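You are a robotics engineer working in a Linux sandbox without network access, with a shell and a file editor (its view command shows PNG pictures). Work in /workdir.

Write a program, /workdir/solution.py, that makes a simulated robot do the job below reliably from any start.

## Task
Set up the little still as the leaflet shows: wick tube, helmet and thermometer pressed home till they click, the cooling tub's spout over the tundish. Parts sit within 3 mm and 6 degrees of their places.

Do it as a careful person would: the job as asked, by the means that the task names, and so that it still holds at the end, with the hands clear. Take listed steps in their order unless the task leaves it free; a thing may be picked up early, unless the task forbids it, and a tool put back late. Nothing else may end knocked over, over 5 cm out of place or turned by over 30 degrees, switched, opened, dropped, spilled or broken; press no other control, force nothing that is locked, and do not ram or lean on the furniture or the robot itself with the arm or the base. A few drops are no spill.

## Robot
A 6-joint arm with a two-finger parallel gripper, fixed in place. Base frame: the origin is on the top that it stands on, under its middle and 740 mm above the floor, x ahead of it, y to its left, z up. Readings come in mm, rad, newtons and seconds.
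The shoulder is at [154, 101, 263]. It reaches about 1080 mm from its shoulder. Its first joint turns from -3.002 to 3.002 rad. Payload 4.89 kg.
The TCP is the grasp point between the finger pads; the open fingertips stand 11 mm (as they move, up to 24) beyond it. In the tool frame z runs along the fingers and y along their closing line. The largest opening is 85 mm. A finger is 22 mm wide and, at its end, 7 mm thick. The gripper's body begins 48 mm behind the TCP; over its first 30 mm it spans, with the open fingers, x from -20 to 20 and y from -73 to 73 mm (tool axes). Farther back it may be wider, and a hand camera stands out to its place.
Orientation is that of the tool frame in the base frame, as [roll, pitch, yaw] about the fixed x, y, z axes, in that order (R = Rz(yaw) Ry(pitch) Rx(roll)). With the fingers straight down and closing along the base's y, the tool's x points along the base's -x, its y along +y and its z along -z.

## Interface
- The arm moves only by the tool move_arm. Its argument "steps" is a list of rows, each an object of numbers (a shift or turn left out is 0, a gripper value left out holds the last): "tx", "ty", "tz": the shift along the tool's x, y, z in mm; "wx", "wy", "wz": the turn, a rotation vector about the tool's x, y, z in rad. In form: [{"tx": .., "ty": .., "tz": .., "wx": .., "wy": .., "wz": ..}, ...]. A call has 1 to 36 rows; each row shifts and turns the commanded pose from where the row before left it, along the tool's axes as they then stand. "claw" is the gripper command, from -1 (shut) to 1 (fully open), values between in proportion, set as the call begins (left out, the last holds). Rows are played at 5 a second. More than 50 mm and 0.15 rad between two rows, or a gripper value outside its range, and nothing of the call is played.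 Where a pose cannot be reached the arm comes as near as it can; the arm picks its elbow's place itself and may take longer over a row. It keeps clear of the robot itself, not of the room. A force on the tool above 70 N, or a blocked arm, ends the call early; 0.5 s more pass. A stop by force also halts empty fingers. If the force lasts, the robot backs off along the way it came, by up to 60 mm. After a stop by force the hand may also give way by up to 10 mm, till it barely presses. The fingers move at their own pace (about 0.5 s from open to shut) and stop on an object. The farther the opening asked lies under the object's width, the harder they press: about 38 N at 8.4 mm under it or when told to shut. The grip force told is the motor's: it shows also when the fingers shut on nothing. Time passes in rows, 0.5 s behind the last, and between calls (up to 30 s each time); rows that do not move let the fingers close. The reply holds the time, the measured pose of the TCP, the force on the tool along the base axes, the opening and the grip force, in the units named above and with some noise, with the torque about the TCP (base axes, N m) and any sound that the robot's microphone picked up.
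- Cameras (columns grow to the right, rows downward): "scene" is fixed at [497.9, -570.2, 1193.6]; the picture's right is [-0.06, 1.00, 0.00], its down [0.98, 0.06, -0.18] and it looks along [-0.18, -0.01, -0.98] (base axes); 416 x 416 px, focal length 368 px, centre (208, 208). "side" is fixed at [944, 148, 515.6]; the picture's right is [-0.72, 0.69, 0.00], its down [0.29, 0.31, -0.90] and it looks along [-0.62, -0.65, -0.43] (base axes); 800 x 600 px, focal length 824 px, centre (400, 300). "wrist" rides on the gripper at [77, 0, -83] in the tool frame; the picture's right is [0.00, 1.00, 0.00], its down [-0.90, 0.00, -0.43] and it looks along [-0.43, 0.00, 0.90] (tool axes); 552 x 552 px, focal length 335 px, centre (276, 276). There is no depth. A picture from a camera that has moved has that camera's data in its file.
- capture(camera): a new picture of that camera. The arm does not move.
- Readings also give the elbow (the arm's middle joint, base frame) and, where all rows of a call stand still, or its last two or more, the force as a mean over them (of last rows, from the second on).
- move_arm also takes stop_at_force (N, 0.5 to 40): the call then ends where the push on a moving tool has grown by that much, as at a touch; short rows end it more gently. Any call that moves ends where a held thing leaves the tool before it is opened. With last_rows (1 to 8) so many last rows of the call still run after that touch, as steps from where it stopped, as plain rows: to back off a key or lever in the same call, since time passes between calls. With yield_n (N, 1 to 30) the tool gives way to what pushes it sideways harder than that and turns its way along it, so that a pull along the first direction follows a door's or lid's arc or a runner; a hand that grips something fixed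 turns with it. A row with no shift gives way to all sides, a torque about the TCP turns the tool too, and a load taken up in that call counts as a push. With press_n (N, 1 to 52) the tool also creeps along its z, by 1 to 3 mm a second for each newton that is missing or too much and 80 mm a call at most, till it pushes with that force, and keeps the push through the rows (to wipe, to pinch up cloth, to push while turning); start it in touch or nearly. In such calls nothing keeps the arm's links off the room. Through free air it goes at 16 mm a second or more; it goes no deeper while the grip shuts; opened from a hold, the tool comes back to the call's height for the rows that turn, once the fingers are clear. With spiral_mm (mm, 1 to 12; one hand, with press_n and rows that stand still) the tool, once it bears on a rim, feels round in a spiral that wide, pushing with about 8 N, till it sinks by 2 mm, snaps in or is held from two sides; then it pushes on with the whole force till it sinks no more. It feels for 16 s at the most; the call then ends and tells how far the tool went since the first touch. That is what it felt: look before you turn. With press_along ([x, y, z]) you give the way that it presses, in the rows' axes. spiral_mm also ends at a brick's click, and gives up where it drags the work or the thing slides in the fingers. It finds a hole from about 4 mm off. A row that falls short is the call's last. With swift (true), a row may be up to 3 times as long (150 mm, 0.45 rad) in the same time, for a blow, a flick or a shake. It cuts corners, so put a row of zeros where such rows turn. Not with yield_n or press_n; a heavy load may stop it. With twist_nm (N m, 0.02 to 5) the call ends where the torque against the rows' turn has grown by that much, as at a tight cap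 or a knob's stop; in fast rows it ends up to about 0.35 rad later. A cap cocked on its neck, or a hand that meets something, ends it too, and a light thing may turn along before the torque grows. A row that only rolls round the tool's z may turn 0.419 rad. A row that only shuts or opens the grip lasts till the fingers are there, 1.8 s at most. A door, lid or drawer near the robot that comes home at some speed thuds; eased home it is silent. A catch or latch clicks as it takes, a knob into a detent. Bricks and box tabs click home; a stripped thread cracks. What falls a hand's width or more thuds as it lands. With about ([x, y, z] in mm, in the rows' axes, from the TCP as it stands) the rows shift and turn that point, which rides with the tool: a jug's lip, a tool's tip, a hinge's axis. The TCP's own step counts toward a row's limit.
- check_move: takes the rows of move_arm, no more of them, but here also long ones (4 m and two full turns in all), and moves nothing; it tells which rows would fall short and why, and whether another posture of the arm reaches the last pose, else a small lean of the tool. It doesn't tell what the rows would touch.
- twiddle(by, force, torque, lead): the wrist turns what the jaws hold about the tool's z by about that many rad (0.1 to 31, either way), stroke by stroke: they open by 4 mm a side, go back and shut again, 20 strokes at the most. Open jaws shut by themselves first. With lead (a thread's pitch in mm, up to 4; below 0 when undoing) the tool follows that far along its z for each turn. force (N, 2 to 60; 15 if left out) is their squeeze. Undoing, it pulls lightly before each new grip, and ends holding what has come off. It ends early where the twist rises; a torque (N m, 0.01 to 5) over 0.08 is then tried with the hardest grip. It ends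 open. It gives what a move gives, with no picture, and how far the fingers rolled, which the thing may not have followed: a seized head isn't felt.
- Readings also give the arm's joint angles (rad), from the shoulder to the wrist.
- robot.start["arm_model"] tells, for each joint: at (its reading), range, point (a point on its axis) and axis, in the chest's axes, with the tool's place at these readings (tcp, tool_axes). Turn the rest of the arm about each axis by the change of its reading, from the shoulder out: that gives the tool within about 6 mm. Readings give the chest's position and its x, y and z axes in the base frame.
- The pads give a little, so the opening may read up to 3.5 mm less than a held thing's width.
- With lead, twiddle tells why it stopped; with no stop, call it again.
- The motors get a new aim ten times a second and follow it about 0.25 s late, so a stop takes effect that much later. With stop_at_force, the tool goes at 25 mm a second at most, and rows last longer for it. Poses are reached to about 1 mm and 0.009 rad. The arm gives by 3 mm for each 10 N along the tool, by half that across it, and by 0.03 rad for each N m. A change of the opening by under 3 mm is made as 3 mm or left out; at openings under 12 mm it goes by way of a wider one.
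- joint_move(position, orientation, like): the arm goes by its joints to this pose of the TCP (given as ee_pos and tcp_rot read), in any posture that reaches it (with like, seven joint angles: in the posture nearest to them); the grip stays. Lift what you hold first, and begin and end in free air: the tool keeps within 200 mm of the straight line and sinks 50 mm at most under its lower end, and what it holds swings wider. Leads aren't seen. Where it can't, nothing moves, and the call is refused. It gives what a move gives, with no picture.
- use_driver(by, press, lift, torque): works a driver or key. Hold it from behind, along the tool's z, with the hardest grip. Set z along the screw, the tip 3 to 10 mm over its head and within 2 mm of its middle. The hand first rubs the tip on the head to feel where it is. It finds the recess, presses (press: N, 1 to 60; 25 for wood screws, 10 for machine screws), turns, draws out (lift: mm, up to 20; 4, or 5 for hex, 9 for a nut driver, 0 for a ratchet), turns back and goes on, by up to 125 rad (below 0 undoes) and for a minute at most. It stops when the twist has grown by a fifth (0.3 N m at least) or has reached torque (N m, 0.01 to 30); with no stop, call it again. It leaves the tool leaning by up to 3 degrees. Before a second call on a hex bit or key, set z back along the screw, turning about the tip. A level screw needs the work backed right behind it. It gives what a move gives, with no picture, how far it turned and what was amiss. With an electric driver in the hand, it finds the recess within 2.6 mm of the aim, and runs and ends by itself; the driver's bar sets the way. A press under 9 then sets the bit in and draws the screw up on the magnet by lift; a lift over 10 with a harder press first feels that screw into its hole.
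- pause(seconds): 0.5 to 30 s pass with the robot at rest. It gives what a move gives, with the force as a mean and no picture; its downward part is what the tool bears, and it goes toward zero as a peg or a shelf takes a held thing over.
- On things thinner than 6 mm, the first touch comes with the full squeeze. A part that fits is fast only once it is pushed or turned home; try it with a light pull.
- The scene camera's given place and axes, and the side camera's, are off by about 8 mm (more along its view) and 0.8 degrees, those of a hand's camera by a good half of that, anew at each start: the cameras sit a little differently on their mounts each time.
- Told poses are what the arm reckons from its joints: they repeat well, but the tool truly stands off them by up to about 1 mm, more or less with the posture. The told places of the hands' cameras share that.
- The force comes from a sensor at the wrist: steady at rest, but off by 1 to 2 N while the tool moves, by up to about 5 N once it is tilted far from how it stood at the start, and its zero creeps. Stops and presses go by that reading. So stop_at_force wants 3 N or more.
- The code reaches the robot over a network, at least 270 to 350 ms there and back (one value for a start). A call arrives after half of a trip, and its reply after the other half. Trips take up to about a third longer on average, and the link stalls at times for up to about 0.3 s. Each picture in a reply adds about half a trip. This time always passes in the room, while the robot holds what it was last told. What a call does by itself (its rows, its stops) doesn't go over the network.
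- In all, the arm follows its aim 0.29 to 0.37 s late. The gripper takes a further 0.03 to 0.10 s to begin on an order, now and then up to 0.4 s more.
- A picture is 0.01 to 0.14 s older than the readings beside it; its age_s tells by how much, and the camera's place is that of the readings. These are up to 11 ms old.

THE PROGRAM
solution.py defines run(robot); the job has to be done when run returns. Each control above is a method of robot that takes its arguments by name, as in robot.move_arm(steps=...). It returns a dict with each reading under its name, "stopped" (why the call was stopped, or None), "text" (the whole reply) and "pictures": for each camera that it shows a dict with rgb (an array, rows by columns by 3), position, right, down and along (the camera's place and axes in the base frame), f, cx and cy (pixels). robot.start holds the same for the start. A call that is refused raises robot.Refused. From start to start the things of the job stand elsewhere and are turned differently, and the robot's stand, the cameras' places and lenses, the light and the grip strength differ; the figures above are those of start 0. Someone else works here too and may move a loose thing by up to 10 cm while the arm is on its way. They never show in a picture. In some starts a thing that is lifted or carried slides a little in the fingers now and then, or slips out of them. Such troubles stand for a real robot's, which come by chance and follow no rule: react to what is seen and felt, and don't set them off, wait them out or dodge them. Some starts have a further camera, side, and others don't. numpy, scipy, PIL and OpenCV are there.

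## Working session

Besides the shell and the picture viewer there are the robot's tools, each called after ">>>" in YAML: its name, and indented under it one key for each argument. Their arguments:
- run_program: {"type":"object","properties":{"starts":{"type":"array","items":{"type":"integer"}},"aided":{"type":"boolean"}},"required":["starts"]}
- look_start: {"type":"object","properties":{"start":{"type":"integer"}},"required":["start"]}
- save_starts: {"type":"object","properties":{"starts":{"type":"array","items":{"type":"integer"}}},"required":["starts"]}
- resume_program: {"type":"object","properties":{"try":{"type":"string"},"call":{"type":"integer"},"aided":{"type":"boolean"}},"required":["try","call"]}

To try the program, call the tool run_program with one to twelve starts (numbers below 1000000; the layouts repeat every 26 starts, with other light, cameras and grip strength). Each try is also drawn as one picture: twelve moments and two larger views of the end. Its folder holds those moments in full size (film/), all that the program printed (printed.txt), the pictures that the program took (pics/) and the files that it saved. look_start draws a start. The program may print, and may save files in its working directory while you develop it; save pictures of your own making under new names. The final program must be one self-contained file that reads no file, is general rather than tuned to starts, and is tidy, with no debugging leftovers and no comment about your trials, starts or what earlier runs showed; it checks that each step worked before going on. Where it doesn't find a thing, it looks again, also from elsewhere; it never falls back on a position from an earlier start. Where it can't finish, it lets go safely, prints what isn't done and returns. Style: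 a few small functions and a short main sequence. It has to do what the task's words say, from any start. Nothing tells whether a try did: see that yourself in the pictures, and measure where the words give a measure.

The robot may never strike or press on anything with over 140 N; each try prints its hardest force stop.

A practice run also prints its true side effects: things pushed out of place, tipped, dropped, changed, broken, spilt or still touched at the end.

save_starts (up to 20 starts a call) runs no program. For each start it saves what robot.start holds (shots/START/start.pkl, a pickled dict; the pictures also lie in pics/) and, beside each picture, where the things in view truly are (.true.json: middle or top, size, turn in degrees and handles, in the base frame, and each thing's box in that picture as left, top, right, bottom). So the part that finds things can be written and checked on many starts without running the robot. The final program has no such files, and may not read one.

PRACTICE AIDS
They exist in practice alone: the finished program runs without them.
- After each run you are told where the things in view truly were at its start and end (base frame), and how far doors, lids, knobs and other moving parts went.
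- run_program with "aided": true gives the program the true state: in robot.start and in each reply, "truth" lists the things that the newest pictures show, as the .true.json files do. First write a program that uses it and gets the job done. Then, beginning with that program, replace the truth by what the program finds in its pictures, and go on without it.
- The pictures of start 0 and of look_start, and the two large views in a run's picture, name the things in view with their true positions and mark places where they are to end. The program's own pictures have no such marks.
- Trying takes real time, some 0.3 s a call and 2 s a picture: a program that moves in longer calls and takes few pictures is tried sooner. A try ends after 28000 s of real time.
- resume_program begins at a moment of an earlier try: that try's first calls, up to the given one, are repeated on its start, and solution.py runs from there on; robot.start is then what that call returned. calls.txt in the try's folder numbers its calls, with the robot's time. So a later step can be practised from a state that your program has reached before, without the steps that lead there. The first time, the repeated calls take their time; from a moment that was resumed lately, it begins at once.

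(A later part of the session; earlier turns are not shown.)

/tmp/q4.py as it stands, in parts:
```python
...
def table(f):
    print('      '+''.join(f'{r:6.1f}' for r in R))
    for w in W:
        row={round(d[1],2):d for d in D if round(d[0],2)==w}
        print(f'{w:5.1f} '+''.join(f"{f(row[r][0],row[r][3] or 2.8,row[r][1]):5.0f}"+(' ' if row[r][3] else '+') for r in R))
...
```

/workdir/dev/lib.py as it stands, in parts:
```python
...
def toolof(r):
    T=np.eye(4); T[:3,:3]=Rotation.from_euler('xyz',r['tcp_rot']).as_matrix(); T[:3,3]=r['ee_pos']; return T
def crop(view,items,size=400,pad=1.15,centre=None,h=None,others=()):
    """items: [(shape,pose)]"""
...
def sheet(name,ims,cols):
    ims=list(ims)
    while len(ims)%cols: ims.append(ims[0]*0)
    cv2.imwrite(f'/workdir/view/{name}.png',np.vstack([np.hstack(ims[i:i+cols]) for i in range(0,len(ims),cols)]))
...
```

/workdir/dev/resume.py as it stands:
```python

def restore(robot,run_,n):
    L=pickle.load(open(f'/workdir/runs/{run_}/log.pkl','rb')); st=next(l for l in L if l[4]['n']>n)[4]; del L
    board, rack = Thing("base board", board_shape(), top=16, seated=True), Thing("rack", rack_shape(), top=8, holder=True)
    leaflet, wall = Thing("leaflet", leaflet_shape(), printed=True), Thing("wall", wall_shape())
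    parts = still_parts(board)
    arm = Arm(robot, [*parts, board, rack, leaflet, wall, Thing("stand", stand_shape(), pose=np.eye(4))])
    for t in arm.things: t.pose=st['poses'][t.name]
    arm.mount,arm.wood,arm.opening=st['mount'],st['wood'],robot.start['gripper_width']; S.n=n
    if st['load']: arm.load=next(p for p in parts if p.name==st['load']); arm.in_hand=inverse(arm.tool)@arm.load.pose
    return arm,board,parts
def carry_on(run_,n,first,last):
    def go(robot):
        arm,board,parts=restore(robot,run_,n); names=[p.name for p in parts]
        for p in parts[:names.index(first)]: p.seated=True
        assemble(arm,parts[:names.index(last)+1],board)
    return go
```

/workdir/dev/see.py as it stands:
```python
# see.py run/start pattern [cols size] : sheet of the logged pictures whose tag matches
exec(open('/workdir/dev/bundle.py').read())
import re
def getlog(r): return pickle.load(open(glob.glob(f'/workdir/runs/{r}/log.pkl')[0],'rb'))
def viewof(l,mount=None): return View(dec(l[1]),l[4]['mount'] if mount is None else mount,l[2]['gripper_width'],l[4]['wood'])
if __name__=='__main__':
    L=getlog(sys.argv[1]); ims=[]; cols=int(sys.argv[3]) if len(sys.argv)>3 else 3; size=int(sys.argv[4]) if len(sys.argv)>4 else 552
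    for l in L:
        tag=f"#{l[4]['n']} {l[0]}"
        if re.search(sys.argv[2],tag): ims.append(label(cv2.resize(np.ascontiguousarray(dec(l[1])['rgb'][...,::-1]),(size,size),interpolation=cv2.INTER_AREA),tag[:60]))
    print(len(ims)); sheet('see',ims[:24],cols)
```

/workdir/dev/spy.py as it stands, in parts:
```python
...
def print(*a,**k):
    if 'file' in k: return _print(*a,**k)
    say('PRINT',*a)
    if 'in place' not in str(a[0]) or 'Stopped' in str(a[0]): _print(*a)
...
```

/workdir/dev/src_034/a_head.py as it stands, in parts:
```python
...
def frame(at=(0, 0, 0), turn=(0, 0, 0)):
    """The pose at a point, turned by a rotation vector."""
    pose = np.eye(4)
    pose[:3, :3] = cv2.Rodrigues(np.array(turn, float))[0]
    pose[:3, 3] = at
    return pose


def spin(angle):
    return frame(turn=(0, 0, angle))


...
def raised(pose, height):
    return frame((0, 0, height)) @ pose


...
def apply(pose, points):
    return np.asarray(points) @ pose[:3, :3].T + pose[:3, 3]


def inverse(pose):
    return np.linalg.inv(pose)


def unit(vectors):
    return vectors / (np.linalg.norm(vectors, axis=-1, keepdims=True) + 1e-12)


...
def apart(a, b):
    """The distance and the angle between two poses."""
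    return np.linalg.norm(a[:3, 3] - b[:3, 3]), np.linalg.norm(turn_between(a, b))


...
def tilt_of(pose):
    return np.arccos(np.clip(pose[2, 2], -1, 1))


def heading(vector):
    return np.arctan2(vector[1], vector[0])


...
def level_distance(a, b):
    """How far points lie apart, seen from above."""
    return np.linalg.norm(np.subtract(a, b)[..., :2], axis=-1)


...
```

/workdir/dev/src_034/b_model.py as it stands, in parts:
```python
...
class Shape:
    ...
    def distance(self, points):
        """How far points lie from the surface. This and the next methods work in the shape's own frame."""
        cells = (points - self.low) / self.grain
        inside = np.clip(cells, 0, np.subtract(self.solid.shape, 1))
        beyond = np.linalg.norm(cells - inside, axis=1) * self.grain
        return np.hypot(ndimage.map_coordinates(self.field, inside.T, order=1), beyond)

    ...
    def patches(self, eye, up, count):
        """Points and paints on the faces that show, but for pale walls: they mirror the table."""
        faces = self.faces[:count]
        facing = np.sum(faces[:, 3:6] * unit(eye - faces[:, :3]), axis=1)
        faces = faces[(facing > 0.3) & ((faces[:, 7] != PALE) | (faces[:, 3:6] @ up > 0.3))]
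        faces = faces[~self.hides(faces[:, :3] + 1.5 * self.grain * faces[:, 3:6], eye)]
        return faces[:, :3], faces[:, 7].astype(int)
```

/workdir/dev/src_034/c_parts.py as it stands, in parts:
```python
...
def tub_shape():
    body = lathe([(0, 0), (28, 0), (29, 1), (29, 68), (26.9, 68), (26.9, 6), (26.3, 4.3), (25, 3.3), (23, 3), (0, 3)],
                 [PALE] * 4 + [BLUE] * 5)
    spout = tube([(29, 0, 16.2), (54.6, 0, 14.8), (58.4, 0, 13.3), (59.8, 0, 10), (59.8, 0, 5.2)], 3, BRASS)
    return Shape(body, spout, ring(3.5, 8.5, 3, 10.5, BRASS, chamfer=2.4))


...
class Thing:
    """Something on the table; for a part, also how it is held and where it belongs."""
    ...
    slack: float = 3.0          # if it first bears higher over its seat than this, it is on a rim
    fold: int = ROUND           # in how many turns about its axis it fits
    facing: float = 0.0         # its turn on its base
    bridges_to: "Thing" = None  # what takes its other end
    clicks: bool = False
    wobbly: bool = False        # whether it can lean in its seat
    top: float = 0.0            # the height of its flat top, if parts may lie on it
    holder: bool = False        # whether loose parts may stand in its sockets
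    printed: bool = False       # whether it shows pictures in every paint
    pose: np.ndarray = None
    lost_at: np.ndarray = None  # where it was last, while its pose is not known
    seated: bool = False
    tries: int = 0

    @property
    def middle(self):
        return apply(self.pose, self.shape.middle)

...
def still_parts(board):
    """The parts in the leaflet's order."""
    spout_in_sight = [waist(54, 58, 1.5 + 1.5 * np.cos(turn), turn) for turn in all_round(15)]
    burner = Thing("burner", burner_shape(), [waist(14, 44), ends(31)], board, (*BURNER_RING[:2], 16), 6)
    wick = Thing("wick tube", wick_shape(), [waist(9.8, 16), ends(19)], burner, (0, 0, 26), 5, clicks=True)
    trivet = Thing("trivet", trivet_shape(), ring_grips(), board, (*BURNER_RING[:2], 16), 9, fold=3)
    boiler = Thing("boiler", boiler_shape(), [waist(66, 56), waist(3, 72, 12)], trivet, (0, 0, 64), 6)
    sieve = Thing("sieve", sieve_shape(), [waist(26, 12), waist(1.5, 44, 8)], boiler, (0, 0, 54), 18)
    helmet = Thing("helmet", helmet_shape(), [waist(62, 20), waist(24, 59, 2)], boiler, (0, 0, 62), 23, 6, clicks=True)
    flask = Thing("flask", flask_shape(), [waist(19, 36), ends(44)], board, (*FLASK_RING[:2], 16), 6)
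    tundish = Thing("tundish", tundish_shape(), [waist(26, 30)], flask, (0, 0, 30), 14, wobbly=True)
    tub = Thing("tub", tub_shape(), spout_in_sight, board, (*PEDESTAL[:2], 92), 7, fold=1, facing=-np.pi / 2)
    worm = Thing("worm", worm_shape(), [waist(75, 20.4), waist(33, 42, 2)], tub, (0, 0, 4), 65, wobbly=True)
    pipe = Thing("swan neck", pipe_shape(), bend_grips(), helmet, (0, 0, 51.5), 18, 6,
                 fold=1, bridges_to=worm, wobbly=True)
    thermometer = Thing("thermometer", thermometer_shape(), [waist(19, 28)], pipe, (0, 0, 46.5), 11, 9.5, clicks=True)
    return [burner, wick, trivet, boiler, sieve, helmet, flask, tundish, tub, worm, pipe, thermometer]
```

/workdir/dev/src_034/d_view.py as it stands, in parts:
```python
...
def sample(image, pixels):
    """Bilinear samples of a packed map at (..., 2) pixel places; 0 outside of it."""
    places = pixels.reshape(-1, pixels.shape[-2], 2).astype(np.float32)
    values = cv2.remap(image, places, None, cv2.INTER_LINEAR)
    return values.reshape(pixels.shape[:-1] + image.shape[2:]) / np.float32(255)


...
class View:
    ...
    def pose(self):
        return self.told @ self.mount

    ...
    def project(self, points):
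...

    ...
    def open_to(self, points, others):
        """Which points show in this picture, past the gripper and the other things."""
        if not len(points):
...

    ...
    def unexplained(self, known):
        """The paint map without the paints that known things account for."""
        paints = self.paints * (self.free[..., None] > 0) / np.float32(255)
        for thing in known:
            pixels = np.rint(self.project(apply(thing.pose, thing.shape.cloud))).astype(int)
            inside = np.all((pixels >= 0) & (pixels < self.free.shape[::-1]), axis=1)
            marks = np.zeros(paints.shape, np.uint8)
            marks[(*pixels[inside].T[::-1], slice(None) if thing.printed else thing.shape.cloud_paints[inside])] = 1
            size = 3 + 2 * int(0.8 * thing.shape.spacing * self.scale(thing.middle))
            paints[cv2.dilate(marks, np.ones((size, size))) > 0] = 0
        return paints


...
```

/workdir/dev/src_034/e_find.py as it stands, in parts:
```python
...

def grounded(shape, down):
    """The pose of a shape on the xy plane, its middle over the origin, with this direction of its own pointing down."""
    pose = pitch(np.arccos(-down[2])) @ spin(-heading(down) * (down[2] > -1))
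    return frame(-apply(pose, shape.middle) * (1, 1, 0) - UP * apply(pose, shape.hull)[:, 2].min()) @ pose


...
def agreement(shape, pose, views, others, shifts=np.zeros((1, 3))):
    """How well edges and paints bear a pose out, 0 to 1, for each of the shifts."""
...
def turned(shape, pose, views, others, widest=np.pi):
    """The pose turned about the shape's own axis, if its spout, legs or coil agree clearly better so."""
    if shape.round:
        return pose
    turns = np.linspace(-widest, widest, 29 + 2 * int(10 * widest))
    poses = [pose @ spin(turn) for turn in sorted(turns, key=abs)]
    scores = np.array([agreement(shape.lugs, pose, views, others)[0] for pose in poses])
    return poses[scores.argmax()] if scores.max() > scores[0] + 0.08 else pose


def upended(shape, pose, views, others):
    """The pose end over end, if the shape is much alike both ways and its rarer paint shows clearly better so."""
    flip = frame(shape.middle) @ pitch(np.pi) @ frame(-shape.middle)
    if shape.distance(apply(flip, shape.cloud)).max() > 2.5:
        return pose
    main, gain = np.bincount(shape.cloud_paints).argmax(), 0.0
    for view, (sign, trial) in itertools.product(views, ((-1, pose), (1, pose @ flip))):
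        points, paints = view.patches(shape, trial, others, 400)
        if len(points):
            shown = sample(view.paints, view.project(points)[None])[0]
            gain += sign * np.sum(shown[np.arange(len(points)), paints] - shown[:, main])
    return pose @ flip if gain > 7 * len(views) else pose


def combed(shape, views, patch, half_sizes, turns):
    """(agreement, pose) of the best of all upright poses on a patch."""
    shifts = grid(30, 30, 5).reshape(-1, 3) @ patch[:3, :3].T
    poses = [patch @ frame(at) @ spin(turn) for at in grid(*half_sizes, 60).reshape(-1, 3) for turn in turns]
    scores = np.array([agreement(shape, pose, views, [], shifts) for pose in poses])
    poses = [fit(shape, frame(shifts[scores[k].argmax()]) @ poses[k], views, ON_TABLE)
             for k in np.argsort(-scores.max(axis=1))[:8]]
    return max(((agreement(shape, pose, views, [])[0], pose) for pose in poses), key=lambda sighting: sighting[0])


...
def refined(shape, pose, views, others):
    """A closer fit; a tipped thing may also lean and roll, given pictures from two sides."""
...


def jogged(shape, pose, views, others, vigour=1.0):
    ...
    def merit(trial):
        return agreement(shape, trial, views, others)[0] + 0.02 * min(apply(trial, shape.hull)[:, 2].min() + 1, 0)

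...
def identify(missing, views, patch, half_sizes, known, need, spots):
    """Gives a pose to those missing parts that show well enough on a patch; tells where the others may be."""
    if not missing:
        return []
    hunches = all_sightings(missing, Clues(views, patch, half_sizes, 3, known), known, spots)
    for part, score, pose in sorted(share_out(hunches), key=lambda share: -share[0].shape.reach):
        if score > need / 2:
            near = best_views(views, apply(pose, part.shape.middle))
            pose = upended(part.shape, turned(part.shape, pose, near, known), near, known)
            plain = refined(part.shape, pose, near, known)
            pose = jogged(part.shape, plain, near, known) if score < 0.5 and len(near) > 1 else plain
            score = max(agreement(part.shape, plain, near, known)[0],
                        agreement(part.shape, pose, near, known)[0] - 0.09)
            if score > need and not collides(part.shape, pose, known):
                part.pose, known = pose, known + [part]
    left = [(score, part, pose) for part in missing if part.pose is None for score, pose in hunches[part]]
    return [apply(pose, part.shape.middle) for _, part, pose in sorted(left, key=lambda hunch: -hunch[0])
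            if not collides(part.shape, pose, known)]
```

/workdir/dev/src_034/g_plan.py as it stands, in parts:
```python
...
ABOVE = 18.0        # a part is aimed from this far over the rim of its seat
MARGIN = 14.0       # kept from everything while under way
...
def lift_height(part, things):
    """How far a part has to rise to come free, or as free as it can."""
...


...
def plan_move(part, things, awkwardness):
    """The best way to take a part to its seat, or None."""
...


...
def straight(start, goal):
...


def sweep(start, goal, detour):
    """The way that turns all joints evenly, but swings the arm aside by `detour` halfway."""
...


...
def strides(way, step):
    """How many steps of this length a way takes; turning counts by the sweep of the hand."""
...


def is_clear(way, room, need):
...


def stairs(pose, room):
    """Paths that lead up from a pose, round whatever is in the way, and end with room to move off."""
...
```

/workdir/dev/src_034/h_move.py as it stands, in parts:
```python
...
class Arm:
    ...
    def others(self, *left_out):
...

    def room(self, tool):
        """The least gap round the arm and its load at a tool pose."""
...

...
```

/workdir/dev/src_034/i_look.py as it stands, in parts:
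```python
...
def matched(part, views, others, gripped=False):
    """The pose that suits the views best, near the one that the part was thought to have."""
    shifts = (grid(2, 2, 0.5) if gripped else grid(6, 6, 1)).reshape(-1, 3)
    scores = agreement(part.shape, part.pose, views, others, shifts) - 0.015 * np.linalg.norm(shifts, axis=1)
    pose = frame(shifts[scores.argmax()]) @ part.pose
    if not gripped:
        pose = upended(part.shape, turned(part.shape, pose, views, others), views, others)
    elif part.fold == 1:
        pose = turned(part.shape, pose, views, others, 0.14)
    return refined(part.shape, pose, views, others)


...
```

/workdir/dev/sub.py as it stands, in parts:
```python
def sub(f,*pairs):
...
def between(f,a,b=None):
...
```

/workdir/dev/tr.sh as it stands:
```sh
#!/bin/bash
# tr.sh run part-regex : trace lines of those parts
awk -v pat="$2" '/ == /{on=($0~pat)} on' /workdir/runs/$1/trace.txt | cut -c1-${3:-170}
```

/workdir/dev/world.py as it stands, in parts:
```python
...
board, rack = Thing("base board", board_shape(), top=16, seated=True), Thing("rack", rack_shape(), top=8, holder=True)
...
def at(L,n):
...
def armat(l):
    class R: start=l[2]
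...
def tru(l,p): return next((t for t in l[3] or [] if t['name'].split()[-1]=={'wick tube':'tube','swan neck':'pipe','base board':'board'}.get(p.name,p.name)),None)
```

```bash
cd /workdir && dev/tr.sh 034_start159 tub 200 | head -70
```

```text
#101 == wick tube 315.6 try 0 err [-1.2  0.2 -0.5] tilt 0.0/0
#101   plan_move cost 8.7 w 16 lift 14 lean 0/0 at [ 410.8 -152.8   32.6] 13s
#106   locate 0.56 moved [-0.1 -0.3  0. ] err [-1.2 -0.1 -0.5] tilt 0.0/0
#108   locate 0.79 moved [ 0.1 -0.1  0. ] err [-1.2 -0.1 -0.5] tilt 0.0/0
#114   locate 0.62 moved [-0.7 -0.2  0. ] err [-0.9 -0.3 -0.5] tilt 0.0/0
#115   take width 15.6 F [ 0.6 -0.3  0. ]
#121   check_hold 0.59 d [-0.4  0.  -0.2] [0. 0. 0.] err [-1.1  0.2  0.5] tilt 0.6/1
#121   sighted burner [-0.3 -0.1] + [ 0.1 -0.1]
#126   lower True [ 0.  -0.1  1.4] F [0.2 0.4 0.8]
#131    MOVE wick tube:follow<shift<press<seat<put<move_home [] wrist_force: [-2.0, 6.6, 23.0] | gripper_width: 15.6 | heard: snap
#131   press clicked True sank [ 0.2 -0.2 -1.2] calls 5 F [-2.4  7.  22.7]
#136   seat True [ 0.2 -0.2  0.2] F [-0.9 -0.9  3.6]
#141   misfit wick tube 0.09 score 0.58 crown [-0.2 -0.2  0.3] err [-1.1  0.2 -0.2] tilt 0.2/0
#141   sighted wick tube [0. 0.] + [0. 0.]
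#141 PRINT wick tube: in place
#404 == tub 926.7 try 0 err [-1.   0.2  0. ] tilt 0.0/0 yaw -0.0
#404   plan_move cost 0.3 w 58 lift 14 lean 0/0 at [ 463.7 -541.7   63.1]
#410   locate 0.65 moved [-0.3 -0.1  0. ] err [-1.4  0.2  0. ] tilt 0.0/0 yaw 0.1
#416   locate 0.58 moved [-0.  -0.3  0. ] err [-1.4 -0.1  0. ] tilt 0.0/0 yaw 0.1
#422   locate 0.55 moved [-0.   0.5  0. ] err [-1.3 -0.7  0. ] tilt 0.0/0 yaw -0.2
#423   take width 58.0 F [ 0.3 -0.8 -1.2]
#425    MOVE tub:follow<travel<put<move_home [] wrist_force: [0.7, -1.2, 0.3] | gripper_width: 0.0 | stopped in row 6: the held thing left the tool
#425   put TROUBLE it slipped out of the fingers
#425 PRINT tub: it slipped out of the fingers
#427   let_go 
#429    TRUTH MOVED tub [479.0, -532.0, 34.0] [465.0, -643.0, 22.0] 90
#434   jogged 0.58 -> 0.54 tilt 90 -> 90 at [ 463.4 -642.9   21.6]
#434   identify found [('tub', 0.54)] missing [] 11s
#434   find_nearby tub err [-1.6  0.1 -0.4] tilt 90.0/90 12s
#434   search tub err [-1.6  0.1 -0.4] tilt 90.0/90 12s
#441   misfit tundish 0.23 score 0.70 crown [-0.3  0.4  0.7] err [-0.6  0.3  0.2] tilt 0.1/0
#441   recheck 
#447   jogged 0.58 -> 0.52 tilt 90 -> 90 at [ 439.9 -623.8   22.6]
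#447   study tub err [-25.1  19.2   0.6] tilt 90.4/90
#447 == tub 1043.3 try 1 err [-25.1  19.2   0.6] tilt 90.4/90
#447   plan_move cost 9.5 w 58 lift 20 lean 46/45 at [ 468.3 -612.7   35. ]
#452   locate 0.48 moved [-0.2 -0.2  0. ] err [-19.4  14.1  -8. ] tilt 90.4/90
#452   take TROUBLE it has moved
#452 PRINT tub: it has moved
#453   let_go 
#461   find_nearby tub err [-19.4  14.1  -8. ] tilt 90.4/90
#467   misfit tundish 0.25 score 0.69 crown [-0.2  0.5  0.7] err [-0.6  0.4  0.3] tilt 0.5/0
#467   recheck 
#474   jogged 0.56 -> 0.50 tilt 91 -> 91 at [ 450.  -631.8   45.8]
#474   study tub err [-15.   11.2  23.8] tilt 91.3/90
#474 == tub 1121.3 try 2 err [-15.   11.2  23.8] tilt 91.3/90
#474   plan_move cost 13.1 w 58 lift 17 lean 47/45 at [ 469.4 -613.9   34.9]
#479   locate 0.45 moved [-0.1 -0.2  0. ] err [-22.6  16.2  -5.3] tilt 91.3/90
#479   take TROUBLE it has moved
#479 PRINT tub: it has moved
#480   let_go 
#488   find_nearby tub err [-22.6  16.2  -5.3] tilt 91.3/90
#495   misfit tundish 0.22 score 0.70 crown [-0.4  0.5  0.7] err [-0.6  0.3  0.2] tilt 0.2/0
#495   recheck 
#502   jogged 0.54 -> 0.48 tilt 92 -> 92 at [ 451.1 -632.7   46.6]
#502   study tub err [-13.9  10.3  24.6] tilt 92.1/90
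#502 == tub 1203.3 try 3 err [-13.9  10.3  24.6] tilt 92.1/90
#502   plan_move cost 12.5 w 58 lift 17 lean 32/60 at [ 466.9 -614.3   36.7]
#509   locate 0.39 moved [-0.4  0.1  0. ] err [-5.   1.2 -4.5] tilt 92.1/90
#509   take TROUBLE it has moved
#509 PRINT tub: it has moved
#510   let_go 
#516   find_nearby tub err [-5.   1.2 -4.5] tilt 92.1/90
#524   misfit tundish 0.29 score 0.62 crown [-0.   0.4  0.9] err [-0.5  0.3  0.4] tilt 0.6/0
#524   recheck 
#532   jogged 0.58 -> 0.51 tilt 91 -> 90 at [ 439.6 -623.7   22.8]
#532   study tub err [-25.4  19.3   0.8] tilt 90.1/90
#532 == tub 1293.8 try 4 err [-25.4  19.3   0.8] tilt 90.1/90
#532   plan_move cost 17.9 w 58 lift 20 lean 46/45 at [ 472.  -611.5   38.7]
#539   locate 0.43 moved [0.6 0.5 0. ] err [-25.5  20.2  11.3] tilt 90.1/90
```

```bash
cd /workdir && export OMP_NUM_THREADS=1 OPENBLAS_NUM_THREADS=1 && cat > /tmp/v3.py <<'EOF'
exec(open('/workdir/dev/world.py').read())
L=getlog('034_start159'); ims=[]
ls=[l for l in L if 441<l[4]['n']<=447]
l=at(L,ls[0][4]['n']); p=P['tub']; V=[viewof(x) for x in ls]; arm=armat(l); O=arm.others(p)
low=lambda q:apply(q,p.shape.hull)[:,2].min()
print('start',agreement(p.shape,p.pose,V,O),low(p.pose))
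m=matched(p,V,O); print('matched',agreement(p.shape,m,V,O),low(m),apply(m,p.shape.middle))
for a in range(-180,180,10):
    q=p.pose@spin(np.radians(a)); print(a,agreement(p.shape.lugs,q,V,O)[0].round(2),agreement(p.shape,q,V,O)[0].round(2),low(q).round(),end=' | ')
sheet('see',[crop(v,[(p.shape,m)],450,others=O) for v in V],3)
EOF
python /tmp/v3.py
```

```text
start [0.5] -0.9167206907730296
matched [0.6] -33.25813167464634 [ 453.6 -635.    12.2]
-180 -0.06 0.44 0.0 | -170 -0.07 0.45 0.0 | -160 -0.06 0.46 0.0 | -150 -0.07 0.44 0.0 | -140 -0.03 0.46 0.0 | -130 -0.02 0.47 0.0 | -120 0.08 0.48 0.0 | -110 -0.01 0.46 0.0 | -100 -0.04 0.46 0.0 | -90 -0.04 0.47 0.0 | -80 -0.03 0.46 0.0 | -70 -0.01 0.43 0.0 | -60 -0.04 0.44 0.0 | -50 -0.03 0.43 0.0 | -40 -0.04 0.46 0.0 | -30 -0.03 0.45 0.0 | -20 -0.03 0.44 0.0 | -10 -0.03 0.47 0.0 | 0 -0.03 0.46 -1.0 | 10 -0.05 0.49 -10.0 | 20 -0.05 0.48 -17.0 | 30 -0.08 0.52 -24.0 | 40 -0.1 0.52 -29.0 | 50 0.02 0.55 -32.0 | 60 -0.07 0.56 -33.0 | 70 -0.04 0.51 -33.0 | 80 0.07 0.57 -31.0 | 90 -0.02 0.5 -27.0 | 100 -0.05 0.46 -21.0 | 110 -0.04 0.46 -14.0 | 120 -0.04 0.47 -6.0 | 130 -0.04 0.47 0.0 | 140 -0.04 0.46 0.0 | 150 -0.04 0.45 0.0 | 160 -0.05 0.44 0.0 | 170 -0.05 0.45 0.0 | 
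```

View /workdir/view/see.png

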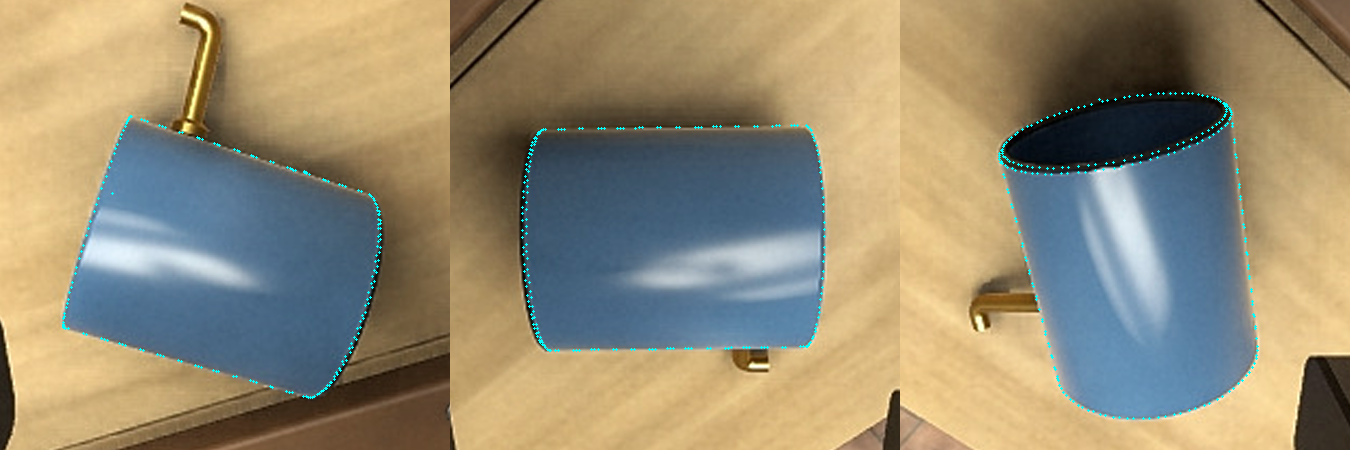

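```bash
cd /workdir && export OMP_NUM_THREADS=1 OPENBLAS_NUM_THREADS=1 && cat > /tmp/v3.py <<'EOF'
exec(open('/workdir/dev/world.py').read())
L=getlog('034_start159'); ims=[]
ls=[l for l in L if 441<l[4]['n']<=447]
l=at(L,ls[0][4]['n']); p=P['tub']; V=[viewof(x) for x in ls]; arm=armat(l); O=arm.others(p)
for a in np.arange(-12,12,2):
    q=p.pose@spin(np.radians(a)); print(a,agreement(p.shape.lugs,q,V,O)[0].round(2),end=' | ')
q=refined(p.shape,p.pose,V,O); print(agreement(p.shape,q,V,O),agreement(p.shape.lugs,q,V,O))
sheet('see',[crop(v,[(p.shape,x)],450,others=O) for x in (p.pose,q) for v in V],3)
EOF
python /tmp/v3.py
```

```text
-12 -0.04 | -10 -0.03 | -8 -0.02 | -6 -0.03 | -4 -0.03 | -2 -0.02 | 0 -0.03 | 2 -0.04 | 4 -0.04 | 6 -0.03 | 8 -0.03 | 10 -0.05 | [0.5] [-0.]
```

View /workdir/view/see.png

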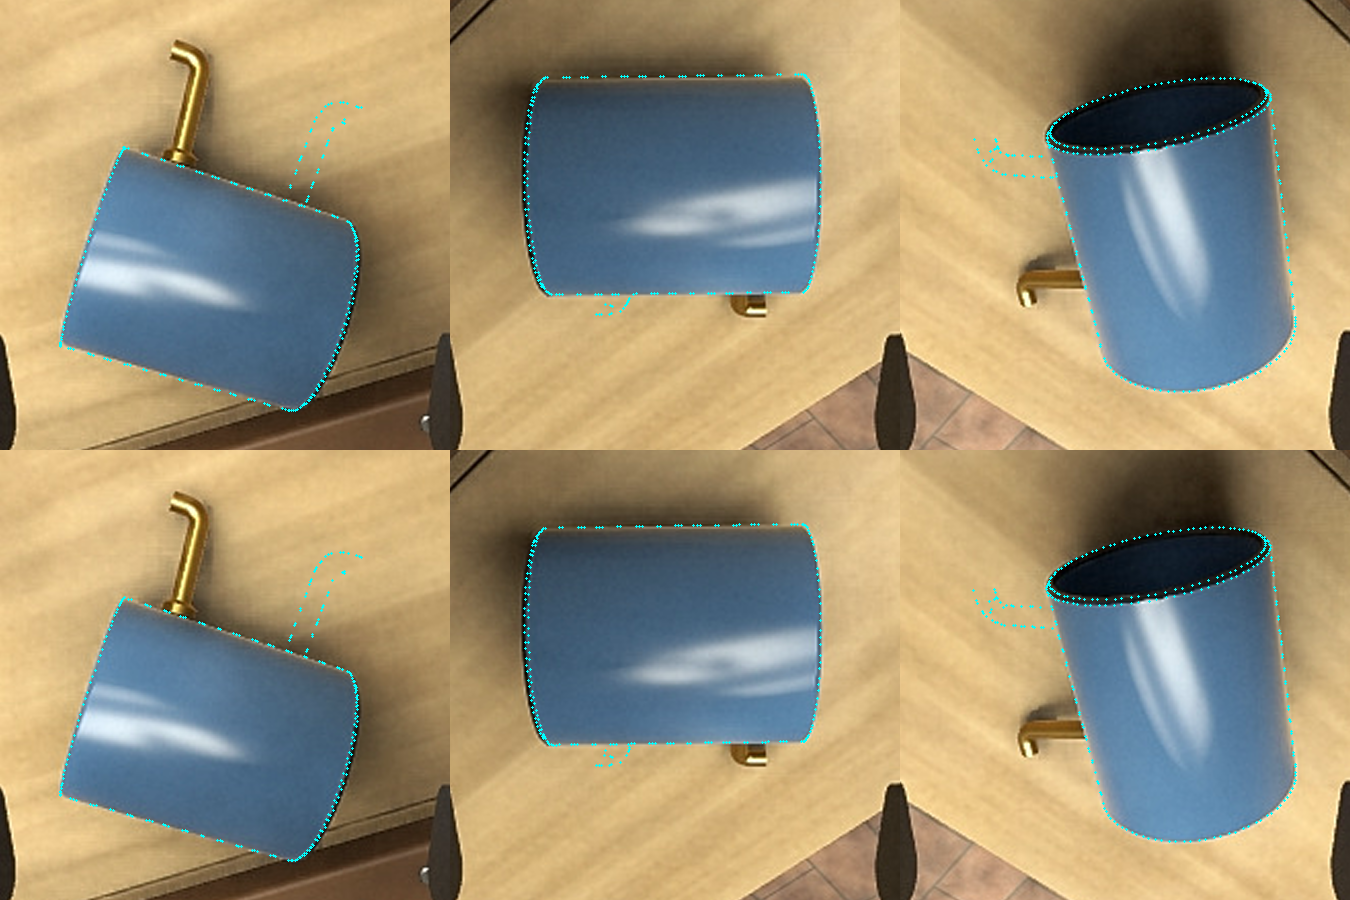

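```bash
cd /workdir && cat dev/sub.py dev/idt.py | head -70; ls dev data | tr '\n' ' '
```

```text
def sub(f,*pairs):
    p='/workdir/src/'+f+'.py' if '/' not in f else f; s=open(p).read()
    for a,b in zip(pairs[::2],pairs[1::2]):
        assert s.count(a)==1,(f,s.count(a),a)
        s=s.replace(a,b)
    open(p,'w').write(s)
def between(f,a,b=None):
    s=open('/workdir/src/'+f+'.py').read(); i=s.index(a); return s[i:s.index(b,i)] if b else s[i:]
# idt.py runs... : startup identify on the logged surveys
exec(open('/workdir/dev/world.py').read())
for r in sys.argv[1:]:
    L=getlog(r); l=next(l for l in L if l[0].startswith('burner')); at(L,l[4]['n'])
    S=[x for x in L if x[4]['n']<l[4]['n'] and ('survey' in x[0] or 'calibrate' in x[0] or 'circle' in x[0] or 'find_board' in x[0])]
    truth={t['name'].split()[-1]:t for x in S for t in x[3] or []}; del L
    V=[viewof(x,l[4]['mount']) for x in S]
    for p in parts:
        if not p.bridges_to: p.pose=None
    t0=time.time(); identify([p for p in parts if p.pose is None],V,board.pose,TABLE,[t for t in T if t.pose is not None],0.5,4); h=identify([p for p in parts if p.pose is None],V,board.pose,TABLE,[t for t in T if t.pose is not None],0.45,10)
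    out=[]
    for p in parts:
        t=truth[{'wick tube':'tube','swan neck':'pipe'}.get(p.name,p.name)]
        if p.pose is None: out.append(f"{p.name} MISSING t{t['tilt']} hunch {[k for k,x in enumerate(h) if np.linalg.norm(x-t['centre'])<25][:2]}"); continue
        e=p.middle-t['centre']; tl=np.degrees(tilt_of(p.pose))
        if np.linalg.norm(e)>3 or abs(tl-t['tilt'])>3 or t['tilt']>3: out.append(f"{p.name} {e} t{tl:.0f}/{t['tilt']}")
    print(r,f'{time.time()-t0:.0f}s',' | '.join(out),flush=True)
data: 19.pkl 21.pkl 23.pkl 33.pkl 35.pkl 55.pkl 56.pkl 57.pkl 59.pkl 60.pkl 62.pkl 66.pkl 68.pkl 74.pkl  dev: b12.pkl b12b.pkl b2.py b3.py b4.py b5.py base0.py board.pkl build.sh bundle.py cal.pkl cal.py ch.py col.pkl col1.py col2.py col3.py col4.py collect.py drift.py ev.sh exp1.py f1.py f2.py f3.py final.py first.py geo1.py geo12.pkl h1.py idc.py idt.py l1.py lay.py lib.py lint.py m.py m1.py m2.py m3.py m4.py mem.py mf.py mont.py nb.py p1.py plan1.py plan2.py plan3.py plan4.py poses.pkl r1.py r2.py rect.py resume.py s1.py see.py show1.py spy.py src_014 src_017 src_018 src_018pre src_019 src_020 src_021 src_026 src_028 src_029 src_030 src_034 sub.py tab.py table.py tr.sh tri.py v1.py w1.py world.py 
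```

```bash
cd /workdir && export OMP_NUM_THREADS=1 OPENBLAS_NUM_THREADS=1 && python - <<'EOF'
exec(open('dev/sub.py').read())
sub('b_model','''        """Points and paints on the faces that show, but for pale walls: they mirror the table."""
        faces = self.faces[:count]
        facing = np.sum(faces[:, 3:6] * unit(eye - faces[:, :3]), axis=1)
        faces = faces[(facing > 0.3) & ((faces[:, 7] != PALE) | (faces[:, 3:6] @ up > 0.3))]
''','''        """Points and paints on the faces that show, but for glossy walls: they mirror the table."""
        faces = self.faces[:count]
        facing = np.sum(faces[:, 3:6] * unit(eye - faces[:, :3]), axis=1)
        glossy = (faces[:, 7] == PALE) | ((faces[:, 7] == BLUE) & (np.sum(faces[:, :2] * faces[:, 3:5], axis=1) > -1))
        faces = faces[(facing > 0.3) & (~glossy | (faces[:, 3:6] @ up > 0.3))]
''')
sub('c_parts','''(25, 3.3), (23, 3), (0, 3)],
                 [PALE] * 4 + [BLUE] * 5)''','''(25, 3.3), (23, 3), (0, 3)],
                 [BLUE] * 3 + [PALE] + [BLUE] * 5)''')
sub('e_find','''    poses = [pose @ spin(turn) for turn in sorted(turns, key=abs)]
''','''    poses = [pose @ spin(turn) for turn in sorted(turns, key=abs)]
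    poses = [trial for trial in poses if underside(shape, trial) > min(underside(shape, pose), 0) - 4]
''','''0.02 * min(apply(trial, shape.hull)[:, 2].min() + 1, 0)''','''0.02 * min(underside(shape, trial) + 1, 0)''',
'''def grounded(shape, down):''','''def underside(shape, pose):
    """The height of a placed shape's lowest point."""
    return np.min(shape.hull @ pose[2, :3]) + pose[2, 3]


def grounded(shape, down):''','''UP * apply(pose, shape.hull)[:, 2].min()) @ pose''','''UP * underside(shape, pose)) @ pose''')
EOF
cat > /tmp/v4.py <<'EOF'
exec(open('/workdir/dev/world.py').read())
for r in ('034_start159','031_start148'):
  L=getlog(r); p=P['tub']
  groups=[]
  for i,l in enumerate(L):
    if l[0].startswith('tub') and ('find_nearby' in l[0] or 'study' in l[0]):
        if groups and groups[-1][-1]==i-1 and len(groups[-1])<3: groups[-1].append(i)
        else: groups.append([i])
  for g in groups[:5]:
    l=at(L,L[g[0]][4]['n']); V=[viewof(L[i]) for i in g]; t=tru(L[g[-1]],p); p.pose=None; O=[x for x in T if x.pose is not None]
    if t is None: continue
    t0=time.time(); identify([p],V,frame(np.multiply(t['centre'],(1,1,0))+(30,20,0)),(200,200),O,0.5,4)
    print(r,L[g[0]][0][:40],'none' if p.pose is None else (p.middle-t['centre'],np.degrees(tilt_of(p.pose)).round(),t['tilt'],agreement(p.shape,p.pose,V,O).round(2)*100,agreement(p.shape.lugs,p.pose,V,O).round(2)*100),round(time.time()-t0),flush=True)
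EOF
python /tmp/v4.py
```

```text
034_start159 tub:look_at<look_round<find_nearby<from_ (array([-1.6,  0.1, 15. ]), 90.0, 90, array([71.]), array([0.])) 9
034_start159 tub:look_at<look_round<study (array([-0.7,  0.2, -0.4]), 90.0, 90, array([81.]), array([45.])) 6
034_start159 tub:look_at<look_round<find_nearby<from_ (array([ 0.1, -1.2,  6.5]), 90.0, 90, array([67.]), array([-1.])) 5
034_start159 tub:look_at<look_round<study (array([-0.8,  0.2, -0.3]), 90.0, 90, array([77.]), array([49.])) 5
034_start159 tub:look_at<look_round<find_nearby<from_ (array([-0. , -1.3,  6.4]), 90.0, 90, array([71.]), array([-3.])) 5
031_start148 tub:look_at<look_round<find_nearby<from_ (array([19.3, -5.5, 23.4]), 90.0, 90, array([75.]), array([18.])) 4
031_start148 tub:look_at<look_round<study (array([0.5, 0.2, 0.3]), 90.0, 90, array([76.]), array([58.])) 4
031_start148 tub:look_at<look_round<study (array([0.6, 0.3, 0.8]), 89.0, 90, array([81.]), array([48.])) 4
```

```bash
cd /workdir && export OMP_NUM_THREADS=1 OPENBLAS_NUM_THREADS=1 && cat > /tmp/v5.py <<'EOF'
exec(open('/workdir/dev/world.py').read())
ims=[]
for r in ('034_start159','031_start148','034_start160','034_start170'):
  L=getlog(r); p=P['tub']
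  l=next(l for l in L if l[0].startswith('tub') and 'take' in l[0]); at(L,l[4]['n']); v=viewof(l)
  ims.append(crop(v,[],300,centre=v.project(p.middle),h=130))
  pts=apply(p.pose,[(29*np.cos(a),29*np.sin(a),z) for a in np.arange(0,6.28,.1) for z in range(10,60,5)])
  ok=v.open_to(pts,[p]); print(r,ok.sum(),(sample(v.paints,v.project(pts[ok])[None])[0].mean(0)*100).round() if ok.any() else '')
  S=[x for x in L if 'survey' in x[0]][:10]; tot=[]
  for x in S:
    v=viewof(x,l[4]['mount']); ok=v.open_to(pts,[p])
    if ok.sum()>30: tot.append(sample(v.paints,v.project(pts[ok])[None])[0].mean(0)); vv=v
  print('  survey',(np.array(tot)*100).round())
  ims.append(crop(vv,[],300,centre=vv.project(p.middle),h=70))
sheet('see',ims,4)
EOF
python /tmp/v5.py
```

```text
034_start159 49 [14.  2.  0.  2. 73.  0.  3.  5.]
  survey [[12.  1.  0.  1. 33.  0.  3. 49.]
 [ 9.  2.  0.  1. 59.  0.  7. 22.]
 [ 9.  0.  0.  1. 10.  0.  5. 74.]]
031_start148 52 [48.  1.  0.  2. 43.  0.  0.  6.]
  survey [[38.  1.  0.  2. 42.  0.  4. 13.]]
034_start160 68 [12.  2.  0.  1. 74.  0.  1.  9.]
  survey [[ 4.  1.  0.  1. 55.  0.  6. 33.]
 [33.  1.  0.  1. 38.  0. 23.  4.]
 [ 6.  1.  0.  1. 16.  0.  4. 71.]]
034_start170 50 [ 8.  2.  0.  1. 65.  0.  4. 20.]
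  survey [[ 4.  0.  0.  1. 33.  0. 21. 41.]
 [ 1.  0.  0.  2. 29.  0. 58. 10.]
 [ 1.  0.  0.  2. 13.  0. 54. 29.]
 [ 9.  1.  0.  1. 33.  0. 24. 31.]]
```

```bash
cd /workdir && export OMP_NUM_THREADS=1 OPENBLAS_NUM_THREADS=1 && python - <<'EOF'
exec(open('dev/sub.py').read())
sub('c_parts','''    printed: bool = False       # whether it shows pictures in every paint
''','''    motley: bool = False        # whether it shows in many paints, being printed or glossy
''','''    tub = Thing("tub", tub_shape(), spout_in_sight, board, (*PEDESTAL[:2], 92), 7, fold=1, facing=-np.pi / 2)
''','''    tub = Thing("tub", tub_shape(), spout_in_sight, board, (*PEDESTAL[:2], 92), 7,
                fold=1, facing=-np.pi / 2, motley=True)
''')
sub('d_view','thing.printed','thing.motley')
sub('j_job','printed=True','motley=True')
sub('e_find',between('e_find','def upended','def combed'),'''def paint_gain(shape, pose, rival, views, others):
    """How much better a shape's rarer paints show at a rival pose, for each view."""
    main, gain = np.bincount(shape.cloud_paints).argmax(), 0.0
    for view, (sign, trial) in itertools.product(views, ((-1, pose), (1, rival))):
        points, paints = view.patches(shape, trial, others, 400)
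        if len(points):
            shown = sample(view.paints, view.project(points)[None])[0]
            gain += sign * np.sum(shown[np.arange(len(points)), paints] - shown[:, main]) / len(views)
    return gain


def oriented(shape, pose, views, others):
    """The pose turned round the shape's axis, or end over end, if its lugs or its paints show clearly better so."""
    flip = frame(2 * UP * shape.middle[2], (np.pi, 0, 0))
    pose, flipped = (turned(shape, trial, views, others) for trial in (pose, pose @ flip))
    if shape.round:
        alike = shape.distance(apply(flip, shape.cloud)).max() < 2.5
        return flipped if alike and paint_gain(shape, pose, flipped, views, others) > 7 else pose
    whole, lugs = (agreement(portion, flipped, views, others)[0] - agreement(portion, pose, views, others)[0]
                   for portion in (shape, shape.lugs))
    return flipped if whole > -0.02 and lugs > 0.15 else pose


''','upended(part.shape, turned(part.shape, pose, near, known), near, known)','oriented(part.shape, pose, near, known)')
sub('i_look','upended(part.shape, turned(part.shape, pose, views, others), views, others)','oriented(part.shape, pose, views, others)')
EOF
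sed -i 's/printed=True/motley=True/' dev/world.py dev/resume.py; grep -l "printed=" dev/*.py; python /tmp/v4.py
```

```text
034_start159 tub:look_at<look_round<find_nearby<from_ (array([-1.5,  0.2, -0.9]), 90.0, 90, array([79.]), array([44.])) 7
034_start159 tub:look_at<look_round<study (array([-0.7,  0.2, -0.4]), 90.0, 90, array([81.]), array([45.])) 5
034_start159 tub:look_at<look_round<find_nearby<from_ (array([-1.5,  0.4, -1.3]), 89.0, 90, array([73.]), array([24.])) 6
034_start159 tub:look_at<look_round<study (array([-0.8,  0.2, -0.3]), 90.0, 90, array([77.]), array([49.])) 6
034_start159 tub:look_at<look_round<find_nearby<from_ (array([-1.8,  0.2, -1.3]), 89.0, 90, array([78.]), array([26.])) 5
031_start148 tub:look_at<look_round<find_nearby<from_ (array([19.3, -5.5, 23.4]), 90.0, 90, array([75.]), array([18.])) 4
031_start148 tub:look_at<look_round<study (array([0.5, 0.2, 0.3]), 90.0, 90, array([76.]), array([58.])) 4
031_start148 tub:look_at<look_round<study (array([0.6, 0.3, 0.8]), 89.0, 90, array([81.]), array([48.])) 5
```

```bash
cd /workdir && export OMP_NUM_THREADS=1 OPENBLAS_NUM_THREADS=1 && rm -rf /tmp/srcA && cp -r src /tmp/srcA && (SRC=/tmp/srcA nohup python dev/idt.py 034_start159 034_start160 034_start163 034_start164 034_start166 034_start170 034_start178 034_start179 034_start180 031_start143 031_start148 031_start153 > /tmp/idtA.txt 2>&1 &) ; cat > /tmp/r1.py <<'EOF'
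exec(open('/workdir/dev/world.py').read())
L=getlog('034_start166')
for l in L:
    if 'take' in l[0] and l[4]['load']:
        at(L,l[4]['n']); arm=armat(l); p=P[l[4]['load']]; arm.load=p; arm.opening=l[2]['gripper_width']; arm.in_hand=inverse(arm.tool)@p.pose
        t=time.time()
        for k in range(20): arm.room(raised(arm.tool,20+k))
        print(p.name,(time.time()-t)/20*1000,len(p.shape.hull),len(p.shape.cloud))
EOF
python /tmp/r1.py
```

```text
burner 3.9623260498046875 1204 840
wick tube 4.242146015167236 700 236
wick tube 3.6428213119506836 700 236
trivet 2.867770195007324 1272 1024
boiler 2.760612964630127 5057 2964
sieve 2.838408946990967 860 564
helmet 2.1761298179626465 2552 1456
```

```bash
cd /workdir && export OMP_NUM_THREADS=1 OPENBLAS_NUM_THREADS=1 && cat >> src/g_plan.py <<'EOF'
def low_way(start, goal, room, fall):
    """Poses that lead round or over whatever is in the way, and keep `fall(tool)` as small as may be; or None."""
    if fall(start) < fall(goal):
        return (poses := low_way(goal, start, room, fall)) and poses[::-1]
    way, rise = sweep(start, goal, 0), goal[2, 3] - start[2, 3]
    count, levels = strides(way, 15), round(rise / 10)
    heights = start[2, 3] + np.linspace(0, rise - 10 * levels, count + 1)
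    stations = [raised(pose, z - pose[2, 3]) for pose, z in zip(map(way, np.linspace(0, 1, count + 1)), heights)]
    aside = apply(spin(heading((goal - start)[:3, 3])), (0, 15, 0))
    moves = np.array([move for move in itertools.product((0, 1), (-1, 0, 1), (-1, 0, 1)) if any(move)])
    queue, paths = [(0, 0, (0, 0, 0), None)], {None: []}
    while queue and len(paths) < 6000:
        _, cost, cell, before = heapq.heappop(queue)
        if cell not in paths and cell[0] <= count:
            tool = frame(cell[1] * aside + 10 * cell[2] * UP) @ stations[cell[0]]
            paths[cell], height = paths[before] + [tool], fall(tool)
            if cell == (count, 0, levels):
                return paths[cell]
            if before is None or room(tool) >= MARGIN:
                costs = cost + np.linalg.norm(moves * (15, 15, 10), axis=1) * (1 + (height / 20) ** 2)
                left = np.linalg.norm((cell + moves - (count, 0, levels)) * (15, 15, 10), axis=1)
                guesses = costs + 3 * left + (height + 10 * moves[:, 2]) ** 3 / 1100
                for guess, onward, move in zip(guesses, costs, moves):
                    heapq.heappush(queue, (guess, onward, tuple(cell + move), cell))
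    return None


def find_low_route(start, goal, room, fall):
    """Poses along which to carry a load so that it would not fall far, or None."""
    direct = straight(start, goal)
    if apart(start, goal)[1] < 0.3 and level_distance(start[:3, 3], goal[:3, 3]) < 20:
        if is_clear(direct, room, np.clip(room(start) - 2, 4, MARGIN)):
            return [direct(s) for s in np.linspace(0, 1, strides(direct, 15) + 1)]
    for up, down in zip(stairs(start, room), stairs(goal, room)):
        if across := low_way(up[-1], down[-1], room, fall):
            return up + across[1:-1] + down[::-1]
    return None


EOF
cat > /tmp/r2.py <<'EOF'
exec(open('/workdir/dev/world.py').read())
ims=[]
for r in sys.argv[1:]:
  L=getlog(r); B=None; im=np.full((520,1100,3),255,np.uint8)
  for i,l in enumerate(L):
    if 'take' in l[0] and l[4]['load']:
        nxt=next((x for x in L[i+1:i+2] if 'aim' in x[0]),None)
        at(L,l[4]['n']); arm=armat(l); p=P[l[4]['load']]; arm.load=p; arm.opening=l[2]['gripper_width']; arm.in_hand=inverse(arm.tool)@p.pose
        for t in T: t.seated=t.name in l[4]['seated']
        bi=inverse(board.pose); px=lambda q:np.rint(apply(bi,q)[...,:2]*(1,-1)+(550,260)).astype(int)
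        if B is None:
            B=1
            for t in T:
                if t.pose is not None and t.name not in('wall',):
                    for u in px(apply(t.pose,t.shape.cloud)): cv2.circle(im,tuple(u),1,(190,190,190))
        goal=toolof(nxt[2]) if nxt else raised(plan_move(p,arm.others(p),arm.awkwardness).drop,p.entry+ABOVE)
        n=[0]
        def room(t): n[0]+=1; return arm.room(t)
        fall=lambda t:underside(p.shape,t@arm.in_hand)
        t=time.time(); R=find_low_route(raised(arm.tool,lift_height(p,arm.others(p))),goal,room,fall); t=time.time()-t
        if R is None: print(r,p.name,'NONE',n,t); continue
        F=np.array([fall(x) for x in R]); st=[apart(a,b) for a,b in zip(R,R[1:])]
        mid=min(arm.room(straight(a,b)(.5)) for a,b in zip(R[3:-3],R[4:-2]))
        print(r,p.name.ljust(11),f'{t:.1f}s',n,len(R),'len',round(sum(s[0] for s in st)),'max',np.max(st,0)*(1,100),'mid',round(mid),' '.join(f'{f:.0f}' for f in F[::3]),flush=True)
        U=px(np.array([apply(x@arm.in_hand,p.shape.middle) for x in R]))
        for a,b,f in zip(U,U[1:],F): cv2.line(im,tuple(a),tuple(b),(0,160,0) if f<35 else (0,160,255) if f<70 else (0,0,220),2)
        cv2.putText(im,p.name[:5],tuple(U[0]),0,.45,(0,0,0))
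  ims.append(im)
sheet('see',ims,1)
EOF
python /tmp/r2.py 034_start163 034_start170
```

```text
034_start163 burner      0.4s [126] 14 len 186 max [17.1  2. ] mid 16 14 23 32 41 40
034_start163 wick tube   0.2s [78] 13 len 155 max [16.3  0. ] mid 14 14 20 40 60 64
034_start163 trivet      1.6s [518] 38 len 586 max [24.6  0.8] mid 17 14 24 24 23 23 23 23 23 23 23 22 32 52
034_start163 boiler      1.2s [387] 27 len 384 max [23.   0.1] mid 16 14 20 20 20 29 49 79 109 109
034_start163 sieve       2.1s [665] 38 len 506 max [23.5  2. ] mid 14 14 14 14 14 15 15 35 45 76 106 136 166 176
034_start163 helmet      0.8s [284] 33 len 434 max [23.1  0. ] mid 15 14 20 20 19 19 39 69 99 129 159 189
034_start163 helmet      0.8s [263] 33 len 431 max [22.9  0. ] mid 15 14 15 15 16 17 38 68 98 128 158 189
034_start163 flask       0.4s [126] 15 len 108 max [12.   4.4] mid 16 14 20 41 41 51
034_start163 tundish     1.7s [514] 25 len 371 max [21.   4.6] mid 14 14 20 31 52 32 43 44 74 78
034_start163 tub         2.5s [782] 79 len 577 max [18.9  4.6] mid 15 38 38 18 18 18 18 18 18 18 18 18 17 17 17 17 17 17 17 17 17 17 37 37 67 97 117 117
034_start163 worm        1.2s [389] 61 len 482 max [18.   4.6] mid 14 17 21 25 20 24 18 23 29 25 21 19 14 21 29 38 58 88 118 148 178 178
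034_start163 swan neck   2.0s [702] 47 len 644 max [22.9  0. ] mid 14 43 23 13 23 23 23 13 13 13 33 63 93 123 153 183 203
034_start163 thermometer 1.7s [571] 60 len 886 max [25.8  2.1] mid 14 14 24 24 24 24 24 24 24 24 24 24 24 54 84 114 144 174 204 234 264
034_start170 burner      1.7s [539] 30 len 503 max [23.3  1. ] mid 15 14 20 20 20 20 20 19 19 29 39
034_start170 wick tube   0.7s [241] 29 len 293 max [19.8  4.5] mid 13 14 24 23 23 23 22 22 31 51 71
034_start170 trivet      1.4s [472] 46 len 624 max [22.8  2.7] mid 14 14 24 24 24 23 23 23 23 23 23 23 23 22 32 52 42
034_start170 boiler      1.9s [563] 31 len 428 max [19.5  0.1] mid 15 14 24 23 22 31 30 60 90 110 110 104
034_start170 sieve       1.1s [410] 41 len 525 max [25.2  0.8] mid 14 14 14 14 15 15 15 15 15 46 76 106 136 166 176
034_start170 helmet      0.9s [292] 37 len 467 max [18.5  1.6] mid 16 14 20 19 19 19 18 38 68 98 128 158 188 182
034_start170 flask       1.5s [280] 38 len 219 max [18.1  4.6] mid 16 14 23 23 22 22 22 21 21 31 31 31 42 46
034_start170 tundish     0.8s [226] 41 len 258 max [18.   4.6] mid 14 14 14 14 14 14 14 14 24 34 34 34 34 64 84
034_start170 tub         1.7s [524] 52 len 499 max [19.6  4.7] mid 14 14 20 20 19 19 19 19 18 18 18 18 17 27 37 67 97 117 117Traceback (most recent call last):
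  File "/tmp/r2.py", line 16, in <module>
    goal=toolof(nxt[2]) if nxt else raised(plan_move(p,arm.others(p),arm.awkwardness).drop,p.entry+ABOVE)
                                           ^^^^^^^^^^^^^^^^^^^^^^^^^^^^^^^^^^^^^^^^^^^^^^^
AttributeError: 'NoneType' object has no attribute 'drop'
```

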